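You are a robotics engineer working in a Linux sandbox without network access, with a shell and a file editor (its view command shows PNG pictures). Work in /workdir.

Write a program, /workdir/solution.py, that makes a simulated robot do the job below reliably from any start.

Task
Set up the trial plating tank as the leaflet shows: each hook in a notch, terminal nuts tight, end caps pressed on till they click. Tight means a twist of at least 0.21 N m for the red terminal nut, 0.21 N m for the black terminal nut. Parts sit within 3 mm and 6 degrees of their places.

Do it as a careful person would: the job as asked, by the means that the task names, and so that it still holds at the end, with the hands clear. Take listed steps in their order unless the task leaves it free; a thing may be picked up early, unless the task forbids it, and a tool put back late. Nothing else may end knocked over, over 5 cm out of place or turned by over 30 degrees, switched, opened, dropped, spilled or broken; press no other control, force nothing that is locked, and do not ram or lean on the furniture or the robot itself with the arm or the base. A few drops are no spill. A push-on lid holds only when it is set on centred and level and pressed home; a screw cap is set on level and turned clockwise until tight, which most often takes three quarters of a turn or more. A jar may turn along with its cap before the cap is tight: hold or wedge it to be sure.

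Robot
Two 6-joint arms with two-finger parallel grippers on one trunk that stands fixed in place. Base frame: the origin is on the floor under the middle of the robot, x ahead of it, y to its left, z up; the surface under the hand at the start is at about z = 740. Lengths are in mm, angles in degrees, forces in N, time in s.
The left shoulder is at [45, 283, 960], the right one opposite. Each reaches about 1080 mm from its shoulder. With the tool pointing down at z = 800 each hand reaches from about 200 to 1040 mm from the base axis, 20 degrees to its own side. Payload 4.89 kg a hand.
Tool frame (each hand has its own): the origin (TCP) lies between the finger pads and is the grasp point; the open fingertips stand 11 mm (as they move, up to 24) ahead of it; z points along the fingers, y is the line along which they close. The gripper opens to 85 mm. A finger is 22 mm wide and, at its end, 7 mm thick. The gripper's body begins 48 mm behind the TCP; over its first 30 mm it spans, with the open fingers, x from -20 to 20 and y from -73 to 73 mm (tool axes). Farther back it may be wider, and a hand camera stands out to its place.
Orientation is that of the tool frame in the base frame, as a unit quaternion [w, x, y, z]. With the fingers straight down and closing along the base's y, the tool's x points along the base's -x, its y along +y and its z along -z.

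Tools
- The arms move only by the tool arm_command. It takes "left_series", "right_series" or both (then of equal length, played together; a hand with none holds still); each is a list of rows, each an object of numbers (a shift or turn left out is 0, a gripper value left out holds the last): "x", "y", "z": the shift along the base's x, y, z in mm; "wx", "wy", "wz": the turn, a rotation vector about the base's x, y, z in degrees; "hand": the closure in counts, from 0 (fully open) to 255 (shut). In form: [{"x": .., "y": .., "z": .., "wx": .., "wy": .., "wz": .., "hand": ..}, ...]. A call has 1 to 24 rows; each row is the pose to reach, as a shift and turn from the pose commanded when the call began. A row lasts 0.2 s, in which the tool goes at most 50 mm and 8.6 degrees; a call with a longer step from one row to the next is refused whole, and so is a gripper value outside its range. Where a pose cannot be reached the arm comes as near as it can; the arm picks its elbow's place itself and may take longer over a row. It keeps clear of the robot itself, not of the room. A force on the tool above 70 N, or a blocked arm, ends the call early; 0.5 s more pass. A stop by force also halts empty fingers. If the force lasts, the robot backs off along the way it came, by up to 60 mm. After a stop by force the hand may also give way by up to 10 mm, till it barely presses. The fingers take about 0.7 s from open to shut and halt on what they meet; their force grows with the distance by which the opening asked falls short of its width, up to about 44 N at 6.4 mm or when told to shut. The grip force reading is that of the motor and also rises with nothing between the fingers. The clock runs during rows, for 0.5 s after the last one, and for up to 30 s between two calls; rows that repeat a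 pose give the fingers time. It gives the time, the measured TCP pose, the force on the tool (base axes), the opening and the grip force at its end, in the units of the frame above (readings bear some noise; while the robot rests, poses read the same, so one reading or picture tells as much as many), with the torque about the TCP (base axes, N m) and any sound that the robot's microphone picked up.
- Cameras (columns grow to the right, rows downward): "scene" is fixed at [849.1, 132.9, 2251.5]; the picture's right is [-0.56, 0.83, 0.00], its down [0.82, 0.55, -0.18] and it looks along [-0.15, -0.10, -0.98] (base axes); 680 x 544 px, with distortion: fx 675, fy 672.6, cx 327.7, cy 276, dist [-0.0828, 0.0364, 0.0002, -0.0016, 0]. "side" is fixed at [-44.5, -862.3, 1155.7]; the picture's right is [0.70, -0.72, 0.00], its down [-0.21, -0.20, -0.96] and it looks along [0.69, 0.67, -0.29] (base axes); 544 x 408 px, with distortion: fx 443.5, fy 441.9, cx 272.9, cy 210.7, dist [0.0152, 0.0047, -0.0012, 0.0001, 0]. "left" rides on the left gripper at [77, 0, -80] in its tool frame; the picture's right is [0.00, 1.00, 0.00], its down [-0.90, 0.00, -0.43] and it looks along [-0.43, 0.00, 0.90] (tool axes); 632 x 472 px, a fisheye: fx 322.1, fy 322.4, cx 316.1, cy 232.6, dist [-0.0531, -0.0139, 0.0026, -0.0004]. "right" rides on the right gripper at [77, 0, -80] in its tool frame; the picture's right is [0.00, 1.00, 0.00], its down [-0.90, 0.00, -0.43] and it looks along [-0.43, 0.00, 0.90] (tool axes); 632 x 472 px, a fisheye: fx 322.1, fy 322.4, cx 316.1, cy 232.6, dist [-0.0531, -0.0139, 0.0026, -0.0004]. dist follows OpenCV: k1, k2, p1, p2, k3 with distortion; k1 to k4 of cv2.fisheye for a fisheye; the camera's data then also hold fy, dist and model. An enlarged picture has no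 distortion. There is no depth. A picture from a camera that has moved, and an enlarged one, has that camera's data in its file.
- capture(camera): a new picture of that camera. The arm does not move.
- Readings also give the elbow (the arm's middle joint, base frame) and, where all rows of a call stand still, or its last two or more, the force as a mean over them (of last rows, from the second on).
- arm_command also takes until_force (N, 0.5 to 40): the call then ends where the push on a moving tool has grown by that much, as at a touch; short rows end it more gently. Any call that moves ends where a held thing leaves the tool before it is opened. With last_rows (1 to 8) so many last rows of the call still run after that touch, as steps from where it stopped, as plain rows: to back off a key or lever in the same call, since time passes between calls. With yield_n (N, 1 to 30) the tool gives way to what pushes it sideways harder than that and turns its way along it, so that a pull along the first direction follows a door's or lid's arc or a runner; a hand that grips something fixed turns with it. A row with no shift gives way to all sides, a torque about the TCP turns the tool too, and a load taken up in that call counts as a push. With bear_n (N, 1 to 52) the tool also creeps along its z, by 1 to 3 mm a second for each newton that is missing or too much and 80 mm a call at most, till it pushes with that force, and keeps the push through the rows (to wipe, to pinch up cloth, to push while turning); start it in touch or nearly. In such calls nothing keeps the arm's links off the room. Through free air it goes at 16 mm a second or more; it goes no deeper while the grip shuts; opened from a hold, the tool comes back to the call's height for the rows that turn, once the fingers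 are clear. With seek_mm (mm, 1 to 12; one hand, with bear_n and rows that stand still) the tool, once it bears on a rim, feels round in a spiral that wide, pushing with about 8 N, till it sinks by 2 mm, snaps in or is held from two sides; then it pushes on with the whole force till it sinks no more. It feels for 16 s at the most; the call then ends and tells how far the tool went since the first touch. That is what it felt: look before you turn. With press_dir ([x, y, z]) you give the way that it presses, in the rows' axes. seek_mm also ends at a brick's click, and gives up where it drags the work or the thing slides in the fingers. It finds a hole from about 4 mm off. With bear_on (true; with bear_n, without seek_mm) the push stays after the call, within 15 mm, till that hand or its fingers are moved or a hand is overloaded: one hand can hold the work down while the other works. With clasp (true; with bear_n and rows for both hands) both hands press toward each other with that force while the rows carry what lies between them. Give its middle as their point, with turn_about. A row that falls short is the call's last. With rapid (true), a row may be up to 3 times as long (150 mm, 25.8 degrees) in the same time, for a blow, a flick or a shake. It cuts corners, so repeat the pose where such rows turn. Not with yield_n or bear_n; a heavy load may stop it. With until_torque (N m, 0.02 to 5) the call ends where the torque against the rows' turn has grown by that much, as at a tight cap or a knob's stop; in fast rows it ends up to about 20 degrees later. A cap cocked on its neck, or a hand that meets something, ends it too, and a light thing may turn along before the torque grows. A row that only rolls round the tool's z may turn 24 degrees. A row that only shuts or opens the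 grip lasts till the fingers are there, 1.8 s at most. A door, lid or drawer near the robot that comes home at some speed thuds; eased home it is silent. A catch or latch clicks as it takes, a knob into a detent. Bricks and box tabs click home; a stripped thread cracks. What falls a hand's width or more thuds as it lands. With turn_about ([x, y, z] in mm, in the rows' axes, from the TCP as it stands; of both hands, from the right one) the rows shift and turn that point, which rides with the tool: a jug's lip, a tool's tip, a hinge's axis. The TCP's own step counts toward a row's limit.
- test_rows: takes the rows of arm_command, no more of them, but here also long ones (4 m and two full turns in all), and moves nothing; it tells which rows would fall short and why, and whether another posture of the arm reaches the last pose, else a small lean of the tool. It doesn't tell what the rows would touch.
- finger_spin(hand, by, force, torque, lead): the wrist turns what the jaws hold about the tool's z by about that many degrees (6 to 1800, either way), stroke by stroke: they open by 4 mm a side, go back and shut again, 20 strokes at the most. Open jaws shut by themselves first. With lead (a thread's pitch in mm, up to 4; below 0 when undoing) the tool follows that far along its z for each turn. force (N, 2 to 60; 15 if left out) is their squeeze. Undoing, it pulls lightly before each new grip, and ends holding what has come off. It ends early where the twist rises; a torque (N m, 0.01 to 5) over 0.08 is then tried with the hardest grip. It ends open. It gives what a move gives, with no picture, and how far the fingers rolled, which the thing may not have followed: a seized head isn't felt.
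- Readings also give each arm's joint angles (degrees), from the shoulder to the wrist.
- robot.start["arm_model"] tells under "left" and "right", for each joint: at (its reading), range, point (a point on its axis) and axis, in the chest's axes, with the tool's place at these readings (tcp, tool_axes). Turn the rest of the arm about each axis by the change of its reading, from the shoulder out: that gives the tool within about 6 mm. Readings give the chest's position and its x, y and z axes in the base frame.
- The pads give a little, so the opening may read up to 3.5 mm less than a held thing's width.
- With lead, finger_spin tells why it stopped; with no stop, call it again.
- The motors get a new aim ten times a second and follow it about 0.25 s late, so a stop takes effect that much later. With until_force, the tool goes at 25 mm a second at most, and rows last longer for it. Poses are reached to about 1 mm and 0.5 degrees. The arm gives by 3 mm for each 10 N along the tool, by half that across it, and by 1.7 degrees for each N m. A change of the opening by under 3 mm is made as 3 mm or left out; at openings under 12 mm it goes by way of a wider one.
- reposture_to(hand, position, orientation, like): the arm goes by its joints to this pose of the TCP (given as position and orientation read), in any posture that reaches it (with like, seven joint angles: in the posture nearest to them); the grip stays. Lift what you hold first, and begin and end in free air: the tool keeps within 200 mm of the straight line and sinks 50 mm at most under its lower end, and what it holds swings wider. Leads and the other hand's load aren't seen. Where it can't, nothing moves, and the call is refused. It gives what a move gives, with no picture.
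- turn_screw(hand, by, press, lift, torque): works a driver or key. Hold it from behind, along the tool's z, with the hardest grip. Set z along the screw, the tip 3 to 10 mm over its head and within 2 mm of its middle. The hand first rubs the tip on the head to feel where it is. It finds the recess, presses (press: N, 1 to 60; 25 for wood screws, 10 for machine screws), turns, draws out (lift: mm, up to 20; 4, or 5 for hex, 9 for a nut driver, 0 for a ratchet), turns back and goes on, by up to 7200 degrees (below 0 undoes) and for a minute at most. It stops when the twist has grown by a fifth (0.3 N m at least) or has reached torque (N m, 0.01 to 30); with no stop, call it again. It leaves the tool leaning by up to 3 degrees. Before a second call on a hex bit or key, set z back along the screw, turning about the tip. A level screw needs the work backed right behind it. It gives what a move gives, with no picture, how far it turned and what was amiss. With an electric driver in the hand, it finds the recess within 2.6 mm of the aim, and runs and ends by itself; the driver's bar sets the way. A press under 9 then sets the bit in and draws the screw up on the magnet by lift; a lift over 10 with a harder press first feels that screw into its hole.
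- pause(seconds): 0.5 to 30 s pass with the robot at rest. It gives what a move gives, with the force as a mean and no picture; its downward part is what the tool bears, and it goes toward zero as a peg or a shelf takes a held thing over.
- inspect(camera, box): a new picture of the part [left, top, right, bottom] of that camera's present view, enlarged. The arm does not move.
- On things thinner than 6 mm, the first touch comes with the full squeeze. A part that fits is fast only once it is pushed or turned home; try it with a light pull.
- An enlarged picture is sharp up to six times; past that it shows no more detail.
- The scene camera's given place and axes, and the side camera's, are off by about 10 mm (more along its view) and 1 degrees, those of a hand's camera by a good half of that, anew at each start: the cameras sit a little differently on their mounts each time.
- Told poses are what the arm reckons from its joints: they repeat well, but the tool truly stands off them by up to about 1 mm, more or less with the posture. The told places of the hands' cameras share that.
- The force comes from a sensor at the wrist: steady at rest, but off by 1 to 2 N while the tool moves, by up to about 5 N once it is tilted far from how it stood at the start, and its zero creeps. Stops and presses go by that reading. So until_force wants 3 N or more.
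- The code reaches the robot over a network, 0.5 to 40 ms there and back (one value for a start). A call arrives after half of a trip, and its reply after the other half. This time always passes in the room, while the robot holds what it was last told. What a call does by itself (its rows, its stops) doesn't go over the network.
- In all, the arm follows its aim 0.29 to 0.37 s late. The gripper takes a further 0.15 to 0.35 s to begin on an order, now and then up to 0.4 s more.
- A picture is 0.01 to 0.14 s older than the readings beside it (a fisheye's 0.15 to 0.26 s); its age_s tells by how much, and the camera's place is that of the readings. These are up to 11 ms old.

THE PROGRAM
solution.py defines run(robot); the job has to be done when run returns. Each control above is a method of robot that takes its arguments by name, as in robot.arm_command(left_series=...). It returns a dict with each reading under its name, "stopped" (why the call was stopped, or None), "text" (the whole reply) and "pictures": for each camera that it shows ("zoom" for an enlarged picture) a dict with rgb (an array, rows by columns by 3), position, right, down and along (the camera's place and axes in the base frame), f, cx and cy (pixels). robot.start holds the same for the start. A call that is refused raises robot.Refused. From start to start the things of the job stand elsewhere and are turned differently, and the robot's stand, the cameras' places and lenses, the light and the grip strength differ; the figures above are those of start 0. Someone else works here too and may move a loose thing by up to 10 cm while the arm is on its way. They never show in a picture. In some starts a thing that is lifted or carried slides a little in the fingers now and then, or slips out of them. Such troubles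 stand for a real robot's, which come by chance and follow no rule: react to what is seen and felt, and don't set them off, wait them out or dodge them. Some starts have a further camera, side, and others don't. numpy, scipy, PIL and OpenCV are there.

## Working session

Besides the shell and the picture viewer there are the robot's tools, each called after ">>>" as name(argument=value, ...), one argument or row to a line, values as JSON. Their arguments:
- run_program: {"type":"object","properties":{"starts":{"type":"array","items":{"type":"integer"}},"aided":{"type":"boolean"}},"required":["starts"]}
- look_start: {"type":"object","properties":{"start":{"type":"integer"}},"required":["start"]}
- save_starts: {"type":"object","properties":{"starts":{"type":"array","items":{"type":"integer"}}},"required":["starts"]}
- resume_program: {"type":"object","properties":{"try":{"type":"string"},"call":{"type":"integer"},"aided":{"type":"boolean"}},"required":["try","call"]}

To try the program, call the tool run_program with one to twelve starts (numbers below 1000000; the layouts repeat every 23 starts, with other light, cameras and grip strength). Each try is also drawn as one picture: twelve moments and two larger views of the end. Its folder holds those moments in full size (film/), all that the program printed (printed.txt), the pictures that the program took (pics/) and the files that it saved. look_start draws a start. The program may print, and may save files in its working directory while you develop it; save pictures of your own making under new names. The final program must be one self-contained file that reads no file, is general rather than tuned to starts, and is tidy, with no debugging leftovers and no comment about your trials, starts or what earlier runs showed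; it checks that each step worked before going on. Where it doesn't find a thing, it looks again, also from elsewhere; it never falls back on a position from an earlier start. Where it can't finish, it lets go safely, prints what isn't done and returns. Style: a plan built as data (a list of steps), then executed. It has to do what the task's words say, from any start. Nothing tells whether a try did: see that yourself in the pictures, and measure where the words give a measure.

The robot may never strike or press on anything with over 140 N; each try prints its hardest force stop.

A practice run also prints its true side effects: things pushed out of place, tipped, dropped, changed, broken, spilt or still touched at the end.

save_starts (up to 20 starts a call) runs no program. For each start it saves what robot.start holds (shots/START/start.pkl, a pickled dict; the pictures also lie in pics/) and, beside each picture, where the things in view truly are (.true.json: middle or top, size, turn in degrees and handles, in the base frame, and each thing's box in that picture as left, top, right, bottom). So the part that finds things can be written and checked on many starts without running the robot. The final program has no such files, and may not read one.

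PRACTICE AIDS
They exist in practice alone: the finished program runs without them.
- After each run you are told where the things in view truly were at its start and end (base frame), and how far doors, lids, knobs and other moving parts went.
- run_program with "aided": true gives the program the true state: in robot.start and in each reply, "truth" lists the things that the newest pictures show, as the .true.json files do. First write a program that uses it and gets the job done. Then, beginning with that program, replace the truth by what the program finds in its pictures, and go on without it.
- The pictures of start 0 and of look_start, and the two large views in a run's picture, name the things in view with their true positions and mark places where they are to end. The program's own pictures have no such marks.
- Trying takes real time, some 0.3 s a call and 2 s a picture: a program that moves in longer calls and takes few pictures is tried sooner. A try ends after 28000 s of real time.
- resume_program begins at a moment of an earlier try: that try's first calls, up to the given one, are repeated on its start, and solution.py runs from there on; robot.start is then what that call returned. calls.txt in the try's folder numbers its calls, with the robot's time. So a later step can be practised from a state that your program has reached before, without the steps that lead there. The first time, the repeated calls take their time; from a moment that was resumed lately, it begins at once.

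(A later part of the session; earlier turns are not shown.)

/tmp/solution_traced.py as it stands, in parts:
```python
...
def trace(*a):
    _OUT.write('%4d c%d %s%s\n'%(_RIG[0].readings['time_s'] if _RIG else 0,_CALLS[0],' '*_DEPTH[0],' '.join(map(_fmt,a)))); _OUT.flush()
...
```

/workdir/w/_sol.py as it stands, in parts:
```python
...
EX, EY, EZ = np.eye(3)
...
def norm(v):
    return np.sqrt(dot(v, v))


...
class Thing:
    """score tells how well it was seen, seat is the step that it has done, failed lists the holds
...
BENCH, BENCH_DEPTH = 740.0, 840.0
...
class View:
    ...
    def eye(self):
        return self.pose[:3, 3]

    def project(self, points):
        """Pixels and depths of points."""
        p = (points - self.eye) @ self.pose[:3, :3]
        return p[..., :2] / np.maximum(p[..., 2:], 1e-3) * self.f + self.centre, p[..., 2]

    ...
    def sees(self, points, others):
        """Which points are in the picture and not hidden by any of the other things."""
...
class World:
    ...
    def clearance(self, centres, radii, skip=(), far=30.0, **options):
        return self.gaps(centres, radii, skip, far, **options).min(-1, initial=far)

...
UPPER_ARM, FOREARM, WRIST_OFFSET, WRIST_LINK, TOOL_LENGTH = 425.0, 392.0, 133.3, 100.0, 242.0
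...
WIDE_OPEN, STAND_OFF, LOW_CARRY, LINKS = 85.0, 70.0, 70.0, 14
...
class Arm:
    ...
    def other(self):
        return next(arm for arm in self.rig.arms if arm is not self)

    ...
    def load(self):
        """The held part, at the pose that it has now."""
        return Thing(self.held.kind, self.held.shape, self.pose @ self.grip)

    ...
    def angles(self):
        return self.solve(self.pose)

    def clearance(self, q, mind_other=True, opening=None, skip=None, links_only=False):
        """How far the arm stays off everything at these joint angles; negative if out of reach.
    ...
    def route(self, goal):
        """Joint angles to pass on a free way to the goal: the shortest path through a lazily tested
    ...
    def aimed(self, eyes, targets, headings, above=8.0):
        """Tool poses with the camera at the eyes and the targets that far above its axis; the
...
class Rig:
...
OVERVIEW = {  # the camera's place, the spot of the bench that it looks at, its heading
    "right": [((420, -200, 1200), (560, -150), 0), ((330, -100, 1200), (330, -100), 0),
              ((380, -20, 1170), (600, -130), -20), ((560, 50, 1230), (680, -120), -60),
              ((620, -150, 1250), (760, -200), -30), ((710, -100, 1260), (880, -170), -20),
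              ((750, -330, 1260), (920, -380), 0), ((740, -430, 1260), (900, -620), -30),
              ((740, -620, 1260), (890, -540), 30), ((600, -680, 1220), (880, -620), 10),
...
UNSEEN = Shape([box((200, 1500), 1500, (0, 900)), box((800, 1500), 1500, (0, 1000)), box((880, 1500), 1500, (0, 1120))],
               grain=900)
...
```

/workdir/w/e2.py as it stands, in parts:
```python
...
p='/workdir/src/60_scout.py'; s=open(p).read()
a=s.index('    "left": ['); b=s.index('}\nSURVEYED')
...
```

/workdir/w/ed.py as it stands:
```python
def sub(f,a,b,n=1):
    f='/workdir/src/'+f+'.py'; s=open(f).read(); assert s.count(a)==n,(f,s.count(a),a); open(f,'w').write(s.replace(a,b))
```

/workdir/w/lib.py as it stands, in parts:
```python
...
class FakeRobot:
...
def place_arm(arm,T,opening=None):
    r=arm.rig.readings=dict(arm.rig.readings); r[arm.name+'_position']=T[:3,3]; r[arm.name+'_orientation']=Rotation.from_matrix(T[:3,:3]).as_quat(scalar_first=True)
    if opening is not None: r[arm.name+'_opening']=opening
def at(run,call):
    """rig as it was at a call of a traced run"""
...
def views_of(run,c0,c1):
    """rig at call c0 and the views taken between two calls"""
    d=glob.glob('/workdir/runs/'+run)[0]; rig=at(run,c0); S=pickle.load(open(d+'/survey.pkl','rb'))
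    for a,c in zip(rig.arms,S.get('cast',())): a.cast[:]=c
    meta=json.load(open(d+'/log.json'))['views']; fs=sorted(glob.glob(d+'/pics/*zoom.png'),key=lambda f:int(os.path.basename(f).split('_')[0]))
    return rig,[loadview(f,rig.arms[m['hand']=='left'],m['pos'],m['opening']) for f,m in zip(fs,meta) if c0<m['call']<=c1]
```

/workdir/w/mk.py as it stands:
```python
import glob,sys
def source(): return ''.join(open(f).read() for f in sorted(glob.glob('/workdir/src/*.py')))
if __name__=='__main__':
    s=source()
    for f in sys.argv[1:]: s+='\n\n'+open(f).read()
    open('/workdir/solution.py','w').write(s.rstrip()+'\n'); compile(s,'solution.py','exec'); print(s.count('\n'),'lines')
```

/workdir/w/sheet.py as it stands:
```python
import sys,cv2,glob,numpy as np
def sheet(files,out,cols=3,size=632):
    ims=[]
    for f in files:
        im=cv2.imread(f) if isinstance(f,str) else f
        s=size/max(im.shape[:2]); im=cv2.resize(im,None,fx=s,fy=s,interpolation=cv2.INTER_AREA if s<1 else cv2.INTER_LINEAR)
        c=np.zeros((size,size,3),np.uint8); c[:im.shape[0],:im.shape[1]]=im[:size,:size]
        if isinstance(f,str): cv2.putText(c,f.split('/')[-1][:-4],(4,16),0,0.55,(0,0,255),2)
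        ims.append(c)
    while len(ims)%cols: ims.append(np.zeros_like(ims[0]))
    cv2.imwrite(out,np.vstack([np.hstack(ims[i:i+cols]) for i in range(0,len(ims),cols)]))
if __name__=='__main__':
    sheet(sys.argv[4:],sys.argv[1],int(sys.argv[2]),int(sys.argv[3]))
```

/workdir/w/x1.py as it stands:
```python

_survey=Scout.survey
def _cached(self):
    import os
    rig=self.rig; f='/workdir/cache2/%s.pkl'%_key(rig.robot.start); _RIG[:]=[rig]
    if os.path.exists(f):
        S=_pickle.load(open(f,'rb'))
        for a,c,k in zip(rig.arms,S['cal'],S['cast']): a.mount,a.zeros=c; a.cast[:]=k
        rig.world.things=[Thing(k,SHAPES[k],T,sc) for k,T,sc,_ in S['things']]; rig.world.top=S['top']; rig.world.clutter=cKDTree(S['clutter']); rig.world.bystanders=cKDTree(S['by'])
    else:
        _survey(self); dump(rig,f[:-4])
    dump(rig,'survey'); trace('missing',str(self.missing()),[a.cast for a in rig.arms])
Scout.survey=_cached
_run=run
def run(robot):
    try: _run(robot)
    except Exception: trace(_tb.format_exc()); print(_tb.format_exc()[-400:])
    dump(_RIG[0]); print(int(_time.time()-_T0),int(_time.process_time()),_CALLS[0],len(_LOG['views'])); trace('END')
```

```bash
cd /workdir/w; export OMP_NUM_THREADS=1 OPENBLAS_NUM_THREADS=1
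cat > e1.py <<'E'
from ed import sub
sub('40_arm','''WIDE_OPEN, STAND_OFF, LOW_CARRY, LINKS = 85.0, 70.0, 70.0, 14
''','''WIDE_OPEN, STAND_OFF, LOW_CARRY = 85.0, 70.0, 70.0
FOREARM_BALL, WRIST_BALL, TOOL_BALL = 8, 16, 21  # the first of each among the balls that fill an arm
''')
sub('40_arm','''        balls = [(elbow + (knuckle - elbow) * s / FOREARM, 72 - s / 26) for s in (0, 70, 135, 195, 255, 310, 360, 408)]
        balls += [(elbow + 138 * inward, 70), (knuckle - 25 * inward, 54), (knuckle + 60 * inward, 46), (joint, 50),
                  (joint - 30 * link, 46), (joint + 50 * link, 44)]
        centres, radii = zip(*balls)
''','''        centres, radii = zip(
            (self.base + 10 * inward, 75), *((at + 138 * inward, 75) for at in np.linspace(self.base, elbow, 7)),
            *((elbow + (knuckle - elbow) * s / FOREARM, 72 - s / 26) for s in (0, 70, 135, 195, 255, 310, 360, 408)),
            (knuckle - 25 * inward, 54), (knuckle + 60 * inward, 46),
            (joint, 50), (joint - 30 * link, 46), (joint + 50 * link, 44))
''')
sub('40_arm','''            off_trunk = (centres[:, 9:, 0] - radii[9:] - 90).min(1)
            gap = np.minimum(self.rig.world.clearance(centres, radii, skip or ()), off_trunk)
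''','''            off_trunk = (centres[:, WRIST_BALL:, 0] - radii[WRIST_BALL:] - 90).min(1)
            to_upper_arm = norm(centres[:, TOOL_BALL:, None] - centres[:, None, :FOREARM_BALL]) - radii[:FOREARM_BALL]
            gap = np.min([self.rig.world.clearance(centres[:, FOREARM_BALL:], radii[FOREARM_BALL:], skip or ()),
                          off_trunk, (to_upper_arm.min(2) - radii[TOOL_BALL:]).min(1, initial=np.inf)], 0)
''')
sub('70_grips','''apart[:, :LINKS].min((1, 2)), apart[:, :, :LINKS].min((1, 2))''','''apart[:, :TOOL_BALL].min((1, 2)), apart[:, :, :TOOL_BALL].min((1, 2))''')
E
python3 e1.py; python3 lib.py; python3 lint.py; cat ../src/55_detect.py
```

```text
unused ['_TAG', 'note', 'surveyed']
slopes shadows {'trace'}
edges_near shadows {'trace'}
hand_over unused {'_step'}
put_down unused {'_step'}
# ---------------------------------------------------------------------------------------------
# Finding things: guesses from corners, rods and spots of colour, tested against the pictures
# ---------------------------------------------------------------------------------------------

def corners(lines, reach):
    """For each two lines at right angles: their frame, the gap between them, and their spans in it."""
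    ways, middles = unit(lines[:, 1] - lines[:, 0]), lines.mean(1)
    a, b = np.nonzero((np.abs(ways @ ways.T) < 0.1) & (cdist(middles, middles) < reach))
    longer = norm(lines[a, 1] - lines[a, 0]) > 0.8 * norm(lines[b, 1] - lines[b, 0])
    a, b = a[longer], b[longer]
    R = frame(cross(ways[a], ways[b]), ways[a])
    origin = middles[a] + ways[a] * ((middles[b] - middles[a]) * ways[a]).sum(1, keepdims=True)
    spans = np.stack([((lines[k] - origin[:, None]) * R[:, None, :, axis]).sum(2) for axis, k in enumerate((a, b))], 1)
    return pose(R, origin), ((middles[b] - origin) * R[:, :, 2]).sum(1), spans


def distinct(poses, shape, count, apart=4.0):
    """The first so many poses that differ from each other."""
    marks, kept = apply(poses, np.array([shape.bounds[0], shape.bounds[1], shape.middle + 20 * EX])), []
    left = np.ones(len(poses), bool)
    while left.any() and len(kept) < count:
        kept.append(left.argmax())
        left &= norm(marks - marks[kept[-1]]).max(1) > apart
    return poses[kept]


def corner_guesses(shape, lines, weights, shortest, admits, count):
    """Poses that lay two edges of the shape on two of the lines, best first by the other lines they meet."""
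    edges = shape.lines[norm(shape.lines[:, 1] - shape.lines[:, 0]) > shortest]
    own, own_gaps, own_spans = corners(np.vstack([edges, edges[:, ::-1]]), 1e4)
    lengths = norm(lines[:, 1] - lines[:, 0])
    usable = np.nonzero((lengths > shortest) & (lengths < 2.1 * shape.radius))[0]
    poses = [np.zeros((0, 4, 4))]
    for T, gap, spans in zip(*corners(lines[usable[np.argsort(-weights[usable])[:350]]], 1.2 * shape.radius)):
        k = np.nonzero(np.abs(own_gaps - gap) < 1.6)[0]
        shared = np.minimum(own_spans[k, :, 1], spans[:, 1]) - np.maximum(own_spans[k, :, 0], spans[:, 0])
        matching = (shared > 0.8 * np.ptp(spans, axis=1)) & (shared > 0.3 * np.ptp(own_spans[k], axis=2))
        poses.append(T @ inverse(own[k[matching.all(1)]]))
    poses = np.concatenate(poses)
    poses = poses[admits(poses)]
    cell, low = 1.2, shape.bounds[0] - 4
    high = np.minimum(shape.bounds[1], shape.lines.max((0, 1))) + 4
    low = np.maximum(low, shape.lines.min((0, 1)) - 4)
    grid = np.zeros(((high - low) / cell).astype(int) + 1, np.uint8)
    for line in shape.lines:
        first, last = ((line.min(0) - low) / cell - 0.8).astype(int), ((line.max(0) - low) / cell + 1.8).astype(int)
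        grid[tuple(map(slice, first, last))] |= np.uint8(1 << np.abs(line[1] - line[0]).argmax())
    points, whose = along_lines(lines, shape.radius / 14)
    ways, worth = unit(lines[:, 1] - lines[:, 0])[whose], np.minimum(weights, 12)[whose]
    middles, score = apply(poses, shape.middle[None])[:, 0], np.zeros(len(poses))
    patches = np.unique((middles // 25) @ (1, 1e3, 1e6), return_inverse=True)[1]
    for patch in range(patches.max(initial=-1) + 1):
        members = np.nonzero(patches == patch)[0]
        near = norm(points - middles[members].mean(0)) < shape.radius + 15
        for k in np.array_split(members, len(members) // 300 + 1):
            at = ((apply(inverse(poses[k]), points[near]) - low) / cell).astype(int).clip(0, np.array(grid.shape) - 1)
            bits = (np.abs(ways[near] @ poses[k, :3, :3]) > 0.985) @ (1, 2, 4)
            score[k] = ((grid[at[..., 0], at[..., 1], at[..., 2]] & bits) > 0) @ worth[near]
    return distinct(poses[np.argsort(-score)[:20000]], shape, count)


def rod_guesses(shape, lines, weights, views, admits):
    """Poses that lay an instrument's rod along one of the lines, and its head on edges of the views."""
    length, poses = -shape.bounds[0, 2], [np.zeros((0, 4, 4))]
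    spans = norm(lines[:, 1] - lines[:, 0])
    for k in [k for k in np.argsort(-weights * spans) if 20 < spans[k] < length + 5][:200]:
        for near, far in (lines[k], lines[k, ::-1]):
            axis = unit(near - far)
            poses.append(pose(frame(axis, cross(axis, (0.6, 0.1, 0.8))),
                              near + np.outer(np.arange(0, max(length - spans[k], 1), 5), axis)))
    poses = np.concatenate(poses)
    poses = poses[admits(poses)]
    rims = np.nonzero(norm(shape.points[:, :2]) > 11)[0][::4]
    found = [glance(shape.points[rims], shape.tangents[rims], poses, view, 1.8) for view in views]
    found = np.reshape(found, (len(views), -1))
    return distinct(poses[np.argsort(-np.nansum(found, 0) / (np.isfinite(found).sum(0) + 1))], shape, 60)


def spot_guesses(kind, spot, top):
    """Poses of a round part whose head is at the spot: upright, upside down, then lying or leaning."""
    shape = SHAPES[kind]
    head = np.array([0, 0, min(shape.bounds[1, 2] / 2, 13)])
    length = head[2] - shape.bounds[0, 2]
    rise = np.clip((spot[2] - top - 3) / length, 0, 0.9) if length > 40 else 0
    ways = compass(8 if length > 40 else 30) * np.sqrt(1 - rise ** 2) + rise * EZ
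    R = frame(np.vstack([EZ, -EZ, ways, *[ways + 1.1 * EZ] * (kind in NUTS)]), (0.6, -0.8, 0.1))
    poses = pose(R, spot - R @ head)
    lowest = apply(poses, shape.skin)[..., 2].min(1) - top
    return moved(poses, np.outer(lowest * (lowest < 5), -EZ))


BLENDS = {  # the blend of L, a and b in which a tint stands out, by how much at least, and the blur in mm
    "red": ((0, 1, 0), 5, 7.5), "dark": ((-1, 0, -0.5), 5, 7.5), "pale": ((0.1, 0, -1), 0.9, 7.5),
    "bright": ((1, 0, -0.5), 4, 7.5), "broad and pale": ((0.1, 0, -1), 0.9, 11.5),
    "broad and red": ((0, 1, 0), 4, 12.5), "broad and dark": ((-1, 0, 0), 4, 12.5)}


def colour_spots(views, top):
    """Points in space at which several views show a small round patch of each tint."""
    peaks = {tint: [] for tint in BLENDS}
    for number, view in enumerate(views):
        scale = view.f / ((view.eye[2] - top) / max(-view.rays(view.size / 2)[2], 0.4))
        shrink = min(1, 4 / 7.5 / scale)
        lab = cv2.resize(view.lab(), None, fx=shrink, fy=shrink, interpolation=cv2.INTER_AREA)
        for tint, (blend, least, blur) in BLENDS.items():
            size = blur * scale * shrink
            smooth = cv2.GaussianBlur(lab @ np.float32(blend), (0, 0), size)
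            xx, yy, xy = (cv2.Sobel(smooth, cv2.CV_32F, *order) / 4 for order in ((2, 0), (0, 2), (1, 1)))
            bulge = (-(xx + yy) / 2 - np.hypot((xx - yy) / 2, xy)) * 2 * size ** 2
            rows, columns = np.nonzero((bulge == cv2.dilate(bulge, np.ones((9, 9)))) & (bulge > least))
            best = np.argsort(-bulge[rows, columns])[:30]
            rays = view.rays((np.c_[columns, rows][best] + 0.5) / shrink - 0.5)
            peaks[tint] += [np.r_[number, view.eye, ray, b] for ray, b in zip(rays, bulge[rows, columns][best])]
    return {tint: crossings(np.array(rays).reshape(-1, 8), top) for tint, rays in peaks.items()}


def crossings(rays, top, within=7.0):
    """Points that sight lines (view number, eye, direction, strength) of several views pass, each
    with the sum of their strengths. Points just over the bench need fewer of them."""
    number, eye, way = rays[:, 0], rays[:, 1:4], rays[:, 4:7]
    a, b = np.nonzero((number[:, None] < number) & (way @ way.T < 0.985))
    normal = cross(way[a], way[b])
    ranges = (cross(eye[b] - eye[a], way[b]) * normal).sum(1) / (normal * normal).sum(1)
    points = eye[a] + way[a] * ranges[:, None]
    points = points[(np.abs(((eye[b] - eye[a]) * unit(normal)).sum(1)) < 4) & (ranges > 80)
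                    & (points[:, 2] > top + 18) & (points[:, 2] < top + 170)]
    low = eye + way * ((top + 11 - eye[:, 2]) / np.minimum(way[:, 2], -0.1))[:, None]
    points, bonus = np.vstack([low, points]), np.r_[np.full(len(low), 1.6), np.ones(len(points))]
    ranges = points @ way.T - (eye * way).sum(1)
    votes = np.maximum(1 - (cdist(points, eye, "sqeuclidean") - ranges ** 2) / within ** 2, 0) * bonus[:, None]
    found, sums = [], votes.sum(1)
    while len(points) and len(found) < 120 and sums.max() > 2.1:
        k = sums.argmax()
        used = votes[k] > 0
        across = np.eye(3) - way[used, :, None] * way[used, None]
        spot = (low[used].mean(0) if k < len(low)
                else np.linalg.solve(across.sum(0), (across @ eye[used, :, None]).sum(0))[:, 0])
        found.append((spot, rays[used, 7].sum()))
        sums -= votes[:, used].sum(1)
        votes[:, used] = 0
    return found


def filled(world, views, cells):
    """Through which cells hardly any view shows the bare bench, though no known thing is in the way."""
    votes, voters = np.zeros((2, len(cells)))
    for view in views:
        behind = cells + (cells - view.eye) * ((cells[:, 2] - world.top) / (view.eye[2] - cells[:, 2]))[:, None]
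        seen = view.sees(behind, world.things)
        if seen.any():
            image = np.log(cv2.GaussianBlur(view.rgb, (0, 0), 1) + np.float32(8))
            columns, rows = view.project(cells[seen])[0].round().astype(int).T
            edges = cv2.morphologyEx(image, cv2.MORPH_GRADIENT, np.ones((3, 3)))[rows, columns].max(1)
            change = image[rows, columns] - np.median(image[::8, ::8], (0, 1))
            shade = change.mean(1)
            votes[seen] += (norm(change - shade[:, None]) > 0.08) | (np.abs(shade + 0.15) > 0.35) | (edges > 0.08)
            voters += seen
    return (votes > 0.85 * voters) & (voters > 3)


def colours_at(points, views, others):
    colours = [np.zeros((0, 3))]
    for view in views:
        columns, rows = view.project(points[view.sees(points, others)])[0].round().astype(int).T
        colours.append((view.rgb[rows, columns] + 4.0) / view.cast)
    return np.concatenate(colours)


def colour_cast(world, views):
    """The tinge that light and camera lend to these views, judged by the tank, which is grey."""
    skin = world.tank.skin[::3]
    colours = colours_at(skin[skin[:, 2] > world.top + 10], views, world.without(world.tank))
    green, blue = np.median(colours[:, 1:] / colours[:, :2], axis=0) / (1.04, 0.95) if len(colours) > 200 else (1, 1)
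    return 1 / green, 1, blue


def tint_of(points, views, others):
    """What the thing at these points looks to be made of."""
    colours = colours_at(points, views, others)
    if not len(colours):
        return None
    level = np.median([np.percentile(view.rgb[::16, ::16, 1], 75) for view in views])
    green, blue, light = np.median(np.c_[colours[:, 1:] / colours[:, :2], colours[:, 1] / level], axis=0)
    if green < 0.74:
        return "red" if blue > 0.73 else "copper"
    if blue < 0.72:
        return "brass"
    return "blue" if green > 1.35 and blue > 1.25 else "dark" if light < 0.45 else "grey" if light < 0.8 else "pale"


STEEL, RING = ("dark", "grey", "pale"), compass(45)
TINTS = {"heater": ("red", "copper"), "air pipe": ("blue",), "thermometer": STEEL + ("brass", "copper"),
         "anode bar": ("copper", "red"), "cathode bar": ("brass",), "red nut": ("red", "copper"),
         "black nut": STEEL[:2], "cap": STEEL[1:], "panel": ("brass", "copper"), "anode": STEEL}
FAINT = {"thermometer": 1.3, "black nut": 1.12}  # allowances for parts whose edges show poorly
SPOTS = {"heater": "red", "thermometer": "broad and pale", "air pipe": "pale",
         "red nut": "red", "black nut": "dark", "cap": "pale"}


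def twins(kind, T):
    """The pose and others that look much like it."""
    middle = SHAPES[kind].middle
    if kind in HANGERS:
        turns = [((0, 9.8, 0), EZ, 180), ((0, 9.8, -69.5), EY, 180), ((0, 9.8, -69.5), EX, 180)]
        turns += [((0, 9.8, -103.5), EX, angle) for angle in (-12, -6, 6, 12)]
    elif kind in BARS:
        turns = [(middle, EX, angle) for angle in (90, 180, 270)]
    else:
        turns = [] if kind in INSTRUMENTS + FIXTURES else [(middle, EX, 180)]
    return [T] + [T @ shift(*point) @ turn(axis, angle) @ shift(*np.negative(point)) for point, axis, angle in turns]


class Finder:
    """Finds things in one set of views."""

    def __init__(self, world, views):
        self.world, self.views, self.finds = world, views, []
        self._lines = self._spots = None

    @property
    def lines(self):
        return self.unexplained(170)

    def unexplained(self, height):
        """Those lines in space, up to a height, that no known thing accounts for."""
        if self._lines is None:
            self._lines = raise_lines(self.views, self.world.top, 2.3 if len(self.views) > 9 else 1.7)
        lines, weights = self._lines
        points = np.linspace(lines[:, 0], lines[:, 1], 5, axis=1)
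        gap = self.world.distance(points, far=3)
        free = ((gap < 1.8).sum(1) < 4) & (points[..., 2].min(1) < self.world.top + height)
        return lines[free], weights[free]

    def spots(self, tint):
        """Spots of a tint that no known thing accounts for, the plainest first."""
        if self._spots is None:
            self._spots = colour_spots(self.views, self.world.top)
            self._spots["pale"] += [pair for pair in self._spots["bright"] if self.world.in_tank(pair[0], 40)]
        found = [(strength / (1 + sum(view.sees(spot[None], self.world.things)[0] for view in self.views)), spot)
                 for spot, strength in self._spots[tint]
                 if self.world.distance(spot[None])[0] > 2 and self.world.gaps(spot[None], 0)[0] < 24]
        return [spot for _, spot in sorted(found, key=lambda pair: -pair[0])]

    def possible(self, kind, poses, give=4.0, skip=()):
        """Which poses stand in nothing else, and do not float."""
        if kind in FIXTURES:
            facing = (poses[:, 0, 0] > 0.8) | (kind != "shelf")
            return facing & (poses[:, 2, 2] > 0.997) & (np.abs(poses[:, 2, 3] - self.world.top) < 7)
        shape = SHAPES[kind]
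        skin = apply(poses, shape.sparse_skin)
        lowest = skin[..., 2].min(1) - self.world.top
        result = (lowest > -give) & (lowest < 150)
        cores, gaps = apply(poses[result], shape.cores), self.world.gaps(skin[result], 0, skip, far=22)
        result[result] = ((gaps.min(1) < 20) & ((gaps < 1.5 - give).mean(1) < 0.2)
                          & (self.world.clearance(cores, 0, skip, far=2, clutter=False) > 1.5 - give))
        return result

    def showing(self, shape, T, others, count):
        """The views that show most of a thing, from different sides."""
        points = apply(T, shape.points[::max(1, len(shape.points) // 24)])
        worth = np.array([view.sees(points, others).mean() for view in self.views])
        ways, chosen = unit(np.reshape([view.eye for view in self.views], (-1, 3)) - points.mean(0)), []
        while len(chosen) < count and worth.max(initial=0) > 0.04:
            chosen.append(worth.argmax())
            worth = worth * np.clip(angle_between(ways, ways[chosen[-1]]) / 30, 0.3, 1)
            worth[chosen] = 0
        return [self.views[k] for k in chosen]

    def tested(self, kind, T, rough=False, skip=()):
        """The thing that a guess leads to; its score is 0 if that cannot be."""
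        shape, others = SHAPES[kind], self.world.without(*skip)
        views = self.showing(shape, T, others, 4 if rough else 12)
        slack = (20, 20, 5, 0.05, 0.05, 30) if kind in FIXTURES else FREE
        thin = max(1, len(shape.points) // (70 if rough else 500))
        if rough and (kind in SMALL or kind in INSTRUMENTS and T[2, 2] < -0.999):
            T = slid(shape, T, views, others)
        T, tally = fit(shape, T, views, others, (3, 1.5, 0.8) if rough else (2, 1.2, 0.7, 0.5), slack, thin=thin)
        if kind in SMALL + ("thermometer", "air pipe") and abs(T[2, 2]) < 0.95:
            T = pose(frame(T[:3, 2], cross(EZ, T[:3, 2])), T[:3, 3])
        T = T if rough else rolled(kind, T, views[:6], others)
        sound = len(views) > 1 and self.possible(kind, T[None], 2.5, skip)[0]
        inside = 11 * RING + 13 * EZ if kind in NUTS else shape.cores
        sound = sound and (kind in FIXTURES or tint_of(apply(T, inside), views, others) in TINTS[kind])
        thing = Thing(kind, shape, T, support(tally) * sound * FAINT.get(kind, 1))
        if sound and kind in NUTS and T[2, 2] < 0.6:
            boss = apply(T, 6.5 * RING - 0.1 * EZ)
            thing.score += 0.09 if tint_of(boss, views, others + [thing]) in ("brass", "copper") else -0.09
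        return thing

    def best_twin(self, kinds, T, skip=()):
        found = [self.tested(kind, twin, False, skip) for kind in kinds for twin in twins(kind, T)
                 if self.possible(kind, twin[None], 6, skip)[0]]
        return max(found, key=lambda thing: thing.score, default=Thing(kinds[0], SHAPES[kinds[0]], T))

    def at_spots(self, kind, tint):
        """For each spot of a tint, the poses of a kind that it suggests."""
        probe, things, poses = SHAPES["cap"], self.world.things, []
        for rank, spot in enumerate(self.spots(tint)):
            T = pose(None, spot - probe.middle)
            if rank < 12 or tint_of(apply(T, probe.cores), self.showing(probe, T, things, 6), things) in TINTS[kind]:
                poses.append(spot_guesses(kind, spot, self.world.top))
        return np.reshape(poses, (len(poses), -1 if poses else 3, 4, 4))

    def plausible(self, kind, poses):
        poses = poses.reshape(-1, 4, 4)
        return poses[self.possible(kind, poses, 6)]

    def guesses(self, kind):
        """Batches of poses to try, the likeliest first."""
        shape, bars = SHAPES[kind], self.world.all(*BARS)
        if kind == "cradle":
            yield [shift(*bar.middle[:2], self.world.top) @ turn(EZ, heading(bar.pose)) @ shift(x, y)
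                   for bar in bars if bar.middle[2] > self.world.top + 15 for x in (-8, 0, 8) for y in (-42, 0, 42)]
        if len(shape.boxes):
            shortest, count = (30, 10) if kind in FIXTURES else (8, 70 if kind in HANGERS else 25)
            yield corner_guesses(shape, *self.lines, shortest, lambda poses: self.possible(kind, poses), count)
        elif kind in INSTRUMENTS:
            yield [stand.pose @ shift(0, y, 110.2) @ turn(EZ, roll)
                   for stand in self.world.all("stand") for y in (-58, 0, 58) for roll in (0, 60, 120)]
            spotted = self.at_spots(kind, SPOTS[kind])
            yield self.plausible(kind, np.vstack([spotted[:12, 0], spotted[:, 1]]))
            yield rod_guesses(shape, *self.lines, self.views, lambda poses: self.possible(kind, poses, 6))
            yield self.plausible(kind, spotted[:4, 2:])
        else:
            yield [bar.pose @ shift(side * POST_X, 0, BAR_END + height)
                   for bar in bars if bar.seat for side in SIDES for height in (2, 7)]
            spotted = self.at_spots(kind, SPOTS[kind])
            for batch in (spotted[:12, :2], spotted[12:, 0], spotted[:4, 2:], spotted[4:24, 2:]):
                yield self.plausible(kind, batch)
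            if kind in NUTS:  # upside down, a nut shows a ring of its tint round the brass boss
                yield self.plausible(kind, self.at_spots(kind, f"broad and {SPOTS[kind]}")[:12, :2])

    def find(self, kind, count, least):
        """Add up to so many things of a kind to the world, and give them. Nothing is found twice."""
        found = []
        for batch in self.guesses(kind):
            rough = [self.tested(kind, T, True) for T in batch]
            for guess in sorted(rough, key=lambda thing: -thing.score)[:count + 8]:
                known = [other.middle for other in self.world.things + self.finds if other.kind == kind]
                if (guess.score > least - 0.1 and self.possible(kind, guess.pose[None], 2.5)[0]
                        and all(norm(guess.middle - middle) > 9 for middle in known)):
                    thing = self.best_twin([kind], guess.pose)
                    if thing.score > least:
                        self.add(thing)
                        found.append(thing)
                    if len(found) == count:
                        return found
        return found

    def add(self, thing):
        self.world.things.append(thing)
        self.finds.append(thing)
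        if thing.kind == "tank":
            self.world.top = thing.pose[2, 3]
        if thing.kind == "shelf":
            self.world.things.append(Thing("leaflet", SHAPES["leaflet"], thing.pose @ LEAFLET_ON_SHELF))
```

```bash
cd /workdir/w; export OMP_NUM_THREADS=1 OPENBLAS_NUM_THREADS=1; grep -n -A45 "^def raise_lines" ../src/50_lines.py | head -70; cat > q41.py <<'E'
from lib import *
import re
tr=open('/workdir/runs/034_start127/trace.txt').read()
rig,views=views_of('034_start127',440,1715); w=rig.world
P=np.array([[1059,595,752.]])+np.outer(np.linspace(-50,50,9),EX)
meta=[m for m in json.load(open('/workdir/runs/034_start127/log.json'))['views'] if m['call']>440]
ims=[]
for v,m in zip(views,meta):
    s=v.sees(P,w.things).mean()
    if s>0.3:
        print(m['call'],m['tag'],round(s,2),v.eye.round())
        if len(ims)<6:
            px=v.project(P[4:5])[0][0]; ims.append(cv2.getRectSubPix(v.rgb[:,:,::-1].copy(),(400,300),tuple(map(float,px))))
cv2.imwrite('a.png',np.vstack([np.hstack(ims[:3]),np.hstack(ims[3:6])]))
E
python3 q41.py
```

```text
91:def raise_lines(views, top, votes=2.3):
92-    """Lines in space (ends) and their weights, from the edges on which enough views agree."""
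93-    rays = [segments(view).astype(np.float32) for view in views]
94-    normals = [unit(cross(r[:, 0], r[:, 1])).astype(np.float32) for r in rays]
95-    centres = np.array([view.eye + view.rays(view.size / 2) * (view.eye[2] - top) for view in views])
96-    lines, weights = [], []
97-    for i, view in enumerate(views):
98-        guesses = [np.zeros((0, 6))]
99-        for j, other in enumerate(views):
100-            base = (other.eye - view.eye).astype(np.float32)
101-            if norm(base) < 25 or norm(centres[i] - centres[j]) > 430:
102-                continue
103-            ends = rays[i].transpose(1, 0, 2)
104-            slopes = ends @ normals[j].T
105-            with np.errstate(divide="ignore", invalid="ignore"):
106-                ranges = (normals[j] @ base) / slopes
107-                height = float(view.eye[2] - top) + ranges * ends[..., 2:]
108-            p, q = np.nonzero(((ranges > 80) & (height > -8) & (height < 400)).all(0)
109-                              & (np.abs(normals[i] @ normals[j].T) < 0.992))
110-            seen, course = ranges[:, p, q, None] * ends[:, p] - base, rays[j][:, 1] - rays[j][:, 0]
111-            course /= dot(course, course)[:, None]
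112-            at = dot(seen, course[q]) / norm(seen) - dot(rays[j][:, 0], course)[q]
113-            low, high = at.min(0), at.max(0)
114-            length, shared = high - low, np.minimum(high, 1) - np.maximum(low, 0)
115-            keep = (shared > 0.5 * np.minimum(length, 1)) & (shared > 0.2 * np.maximum(length, 1))
116-            p, q = p[keep], q[keep]
117-            guesses.append(np.column_stack([p, np.full(len(p), j), ranges[:, p, q].T, slopes[:, p, q].T]))
118-        guesses = np.concatenate(guesses).astype(np.float32)
119-        guesses = guesses[np.argsort(guesses[:, 0], kind="stable")]
120-        for group in np.split(guesses, np.nonzero(np.diff(guesses[:, 0]))[0] + 1):
121-            if len(group) < votes:
122-                continue
123-            ranges, slopes = group[:, 2:4], group[:, 4:]
124-            near, far = ((ranges[:, k, None] - ranges[:, k]) * slopes[:, k] / 0.9 for k in (0, 1))
125-            agree = np.maximum(0, 1 - np.maximum(near * near, far * far))
126-            score = np.maximum.reduceat(agree, np.r_[0, np.nonzero(np.diff(group[:, 1]))[0] + 1], axis=1).sum(1)
127-            if score.max() >= votes:
128-                trust = agree[score.argmax()][:, None] * slopes ** 2
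129-                lines.append(view.eye + ((trust * ranges).sum(0) / trust.sum(0))[:, None] * rays[i][int(group[0, 0])])
130-                weights.append(score.max())
131-    return merged(np.array(lines).reshape(-1, 2, 3), np.array(weights))
132-
133-
134-def merged(lines, weights):
135-    """One line for each bundle of lines that run together."""
136-    lengths, ways = norm(lines[:, 1] - lines[:, 0]), unit(lines[:, 1] - lines[:, 0])
534 over 0.33 [ 394.  -12. 1170.]
549 over 0.67 [ 704.  134. 1261.]
552 over 1.0 [ 711.  362. 1260.]
555 over 1.0 [ 568.  378. 1250.]
558 over 1.0 [ 744.  584. 1260.]
965 over 1.0 [ 377.  168. 1201.]
971 over 1.0 [ 341.   -9. 1171.]
989 over 1.0 [ 707.  345. 1261.]
992 over 1.0 [ 602.  408. 1250.]
995 over 1.0 [ 724.  559. 1260.]
1016 over 1.0 [ 314.  352. 1171.]
1082 close 0.44 [849.  82. 940.]
1391 over 0.33 [ 475. -313. 1169.]
1413 over 0.33 [ 344.   15. 1169.]
1425 over 0.44 [ 582.  170. 1250.]
1428 over 1.0 [ 761.  296. 1259.]
1431 over 1.0 [ 552.  347. 1251.]
1434 over 1.0 [ 742.  597. 1260.]
1455 over 1.0 [ 341.  353. 1170.]
```

View /workdir/w/a.png

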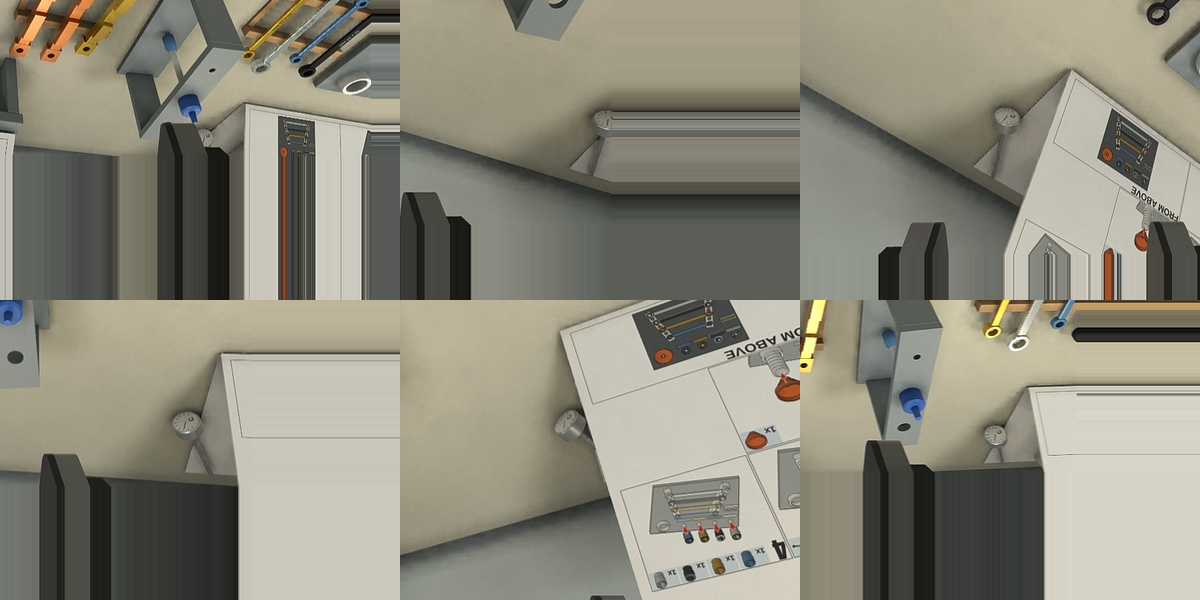

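```bash
cd /workdir/w; export OMP_NUM_THREADS=1 OPENBLAS_NUM_THREADS=1; (timeout 570 python3 q33.py lib > /tmp/after.txt 2>&1 &) ; cat > q42.py <<'E'
from lib import *
for call in (402,403,404,407):
    rig=at('034_start126',call); print(call,[a.clearance(a.angles[None]).round(1) for a in rig.arms])
for s in (0,5,11,17):
    rig=Rig(FakeRobot(s)); rig.world.things=[Thing('unseen',UNSEEN,np.eye(4))]; out=[]; t=time.time()
    for arm in rig.arms:
        try: arm.other.route(arm.other.home)
        except Setback as e: out.append(('park',str(e)))
        place_arm(arm.other,arm.other.home)
        for eye,spot,way in OVERVIEW[arm.name]:
            T=arm.aimed(np.array(eye,float),np.array((*spot,BENCH)),way,17)
            try: p=arm.route(T); place_arm(arm,T); out.append((len(p)-1,int(arm.clearance(p[-1:])[0])))
            except Setback as e: out.append(str(e))
    print(s,round(time.time()-t),[o for o in out if o!=(1,30)])
E
python3 q42.py; sleep 330; wc -l /tmp/after.txt; diff /tmp/before.txt /tmp/after.txt | cut -c1-170 | head -50
```

```text
127 /tmp/after.txtTraceback (most recent call last):
  File "/workdir/w/q42.py", line 1, in <module>
    from lib import *
  File "/workdir/w/lib.py", line 8, in <module>
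    np.set_printoptions(precision=2,suppress=True,linewidth=170)
    ^^
NameError: name 'np' is not defined
```

```bash
cd /workdir/w; export OMP_NUM_THREADS=1 OPENBLAS_NUM_THREADS=1; tail -2 /tmp/after.txt | cut -c1-150; python3 q42.py
```

```text
[0. 0. 0.] [[ 0.    1.5   0.  ]
 [-2.34  1.35  0.  ]]
402 [array([30.]), array([30.])]
403 [array([4.8]), array([4.8])]
404 [array([-5.3]), array([-5.3])]
407 [array([-45.6]), array([-45.6])]
0 1 []
5 1 []
11 1 []
17 0 []
```

```bash
cd /workdir; python3 w/mk.py w/trace.py w/x1.py
```

```text
3285 lines
```

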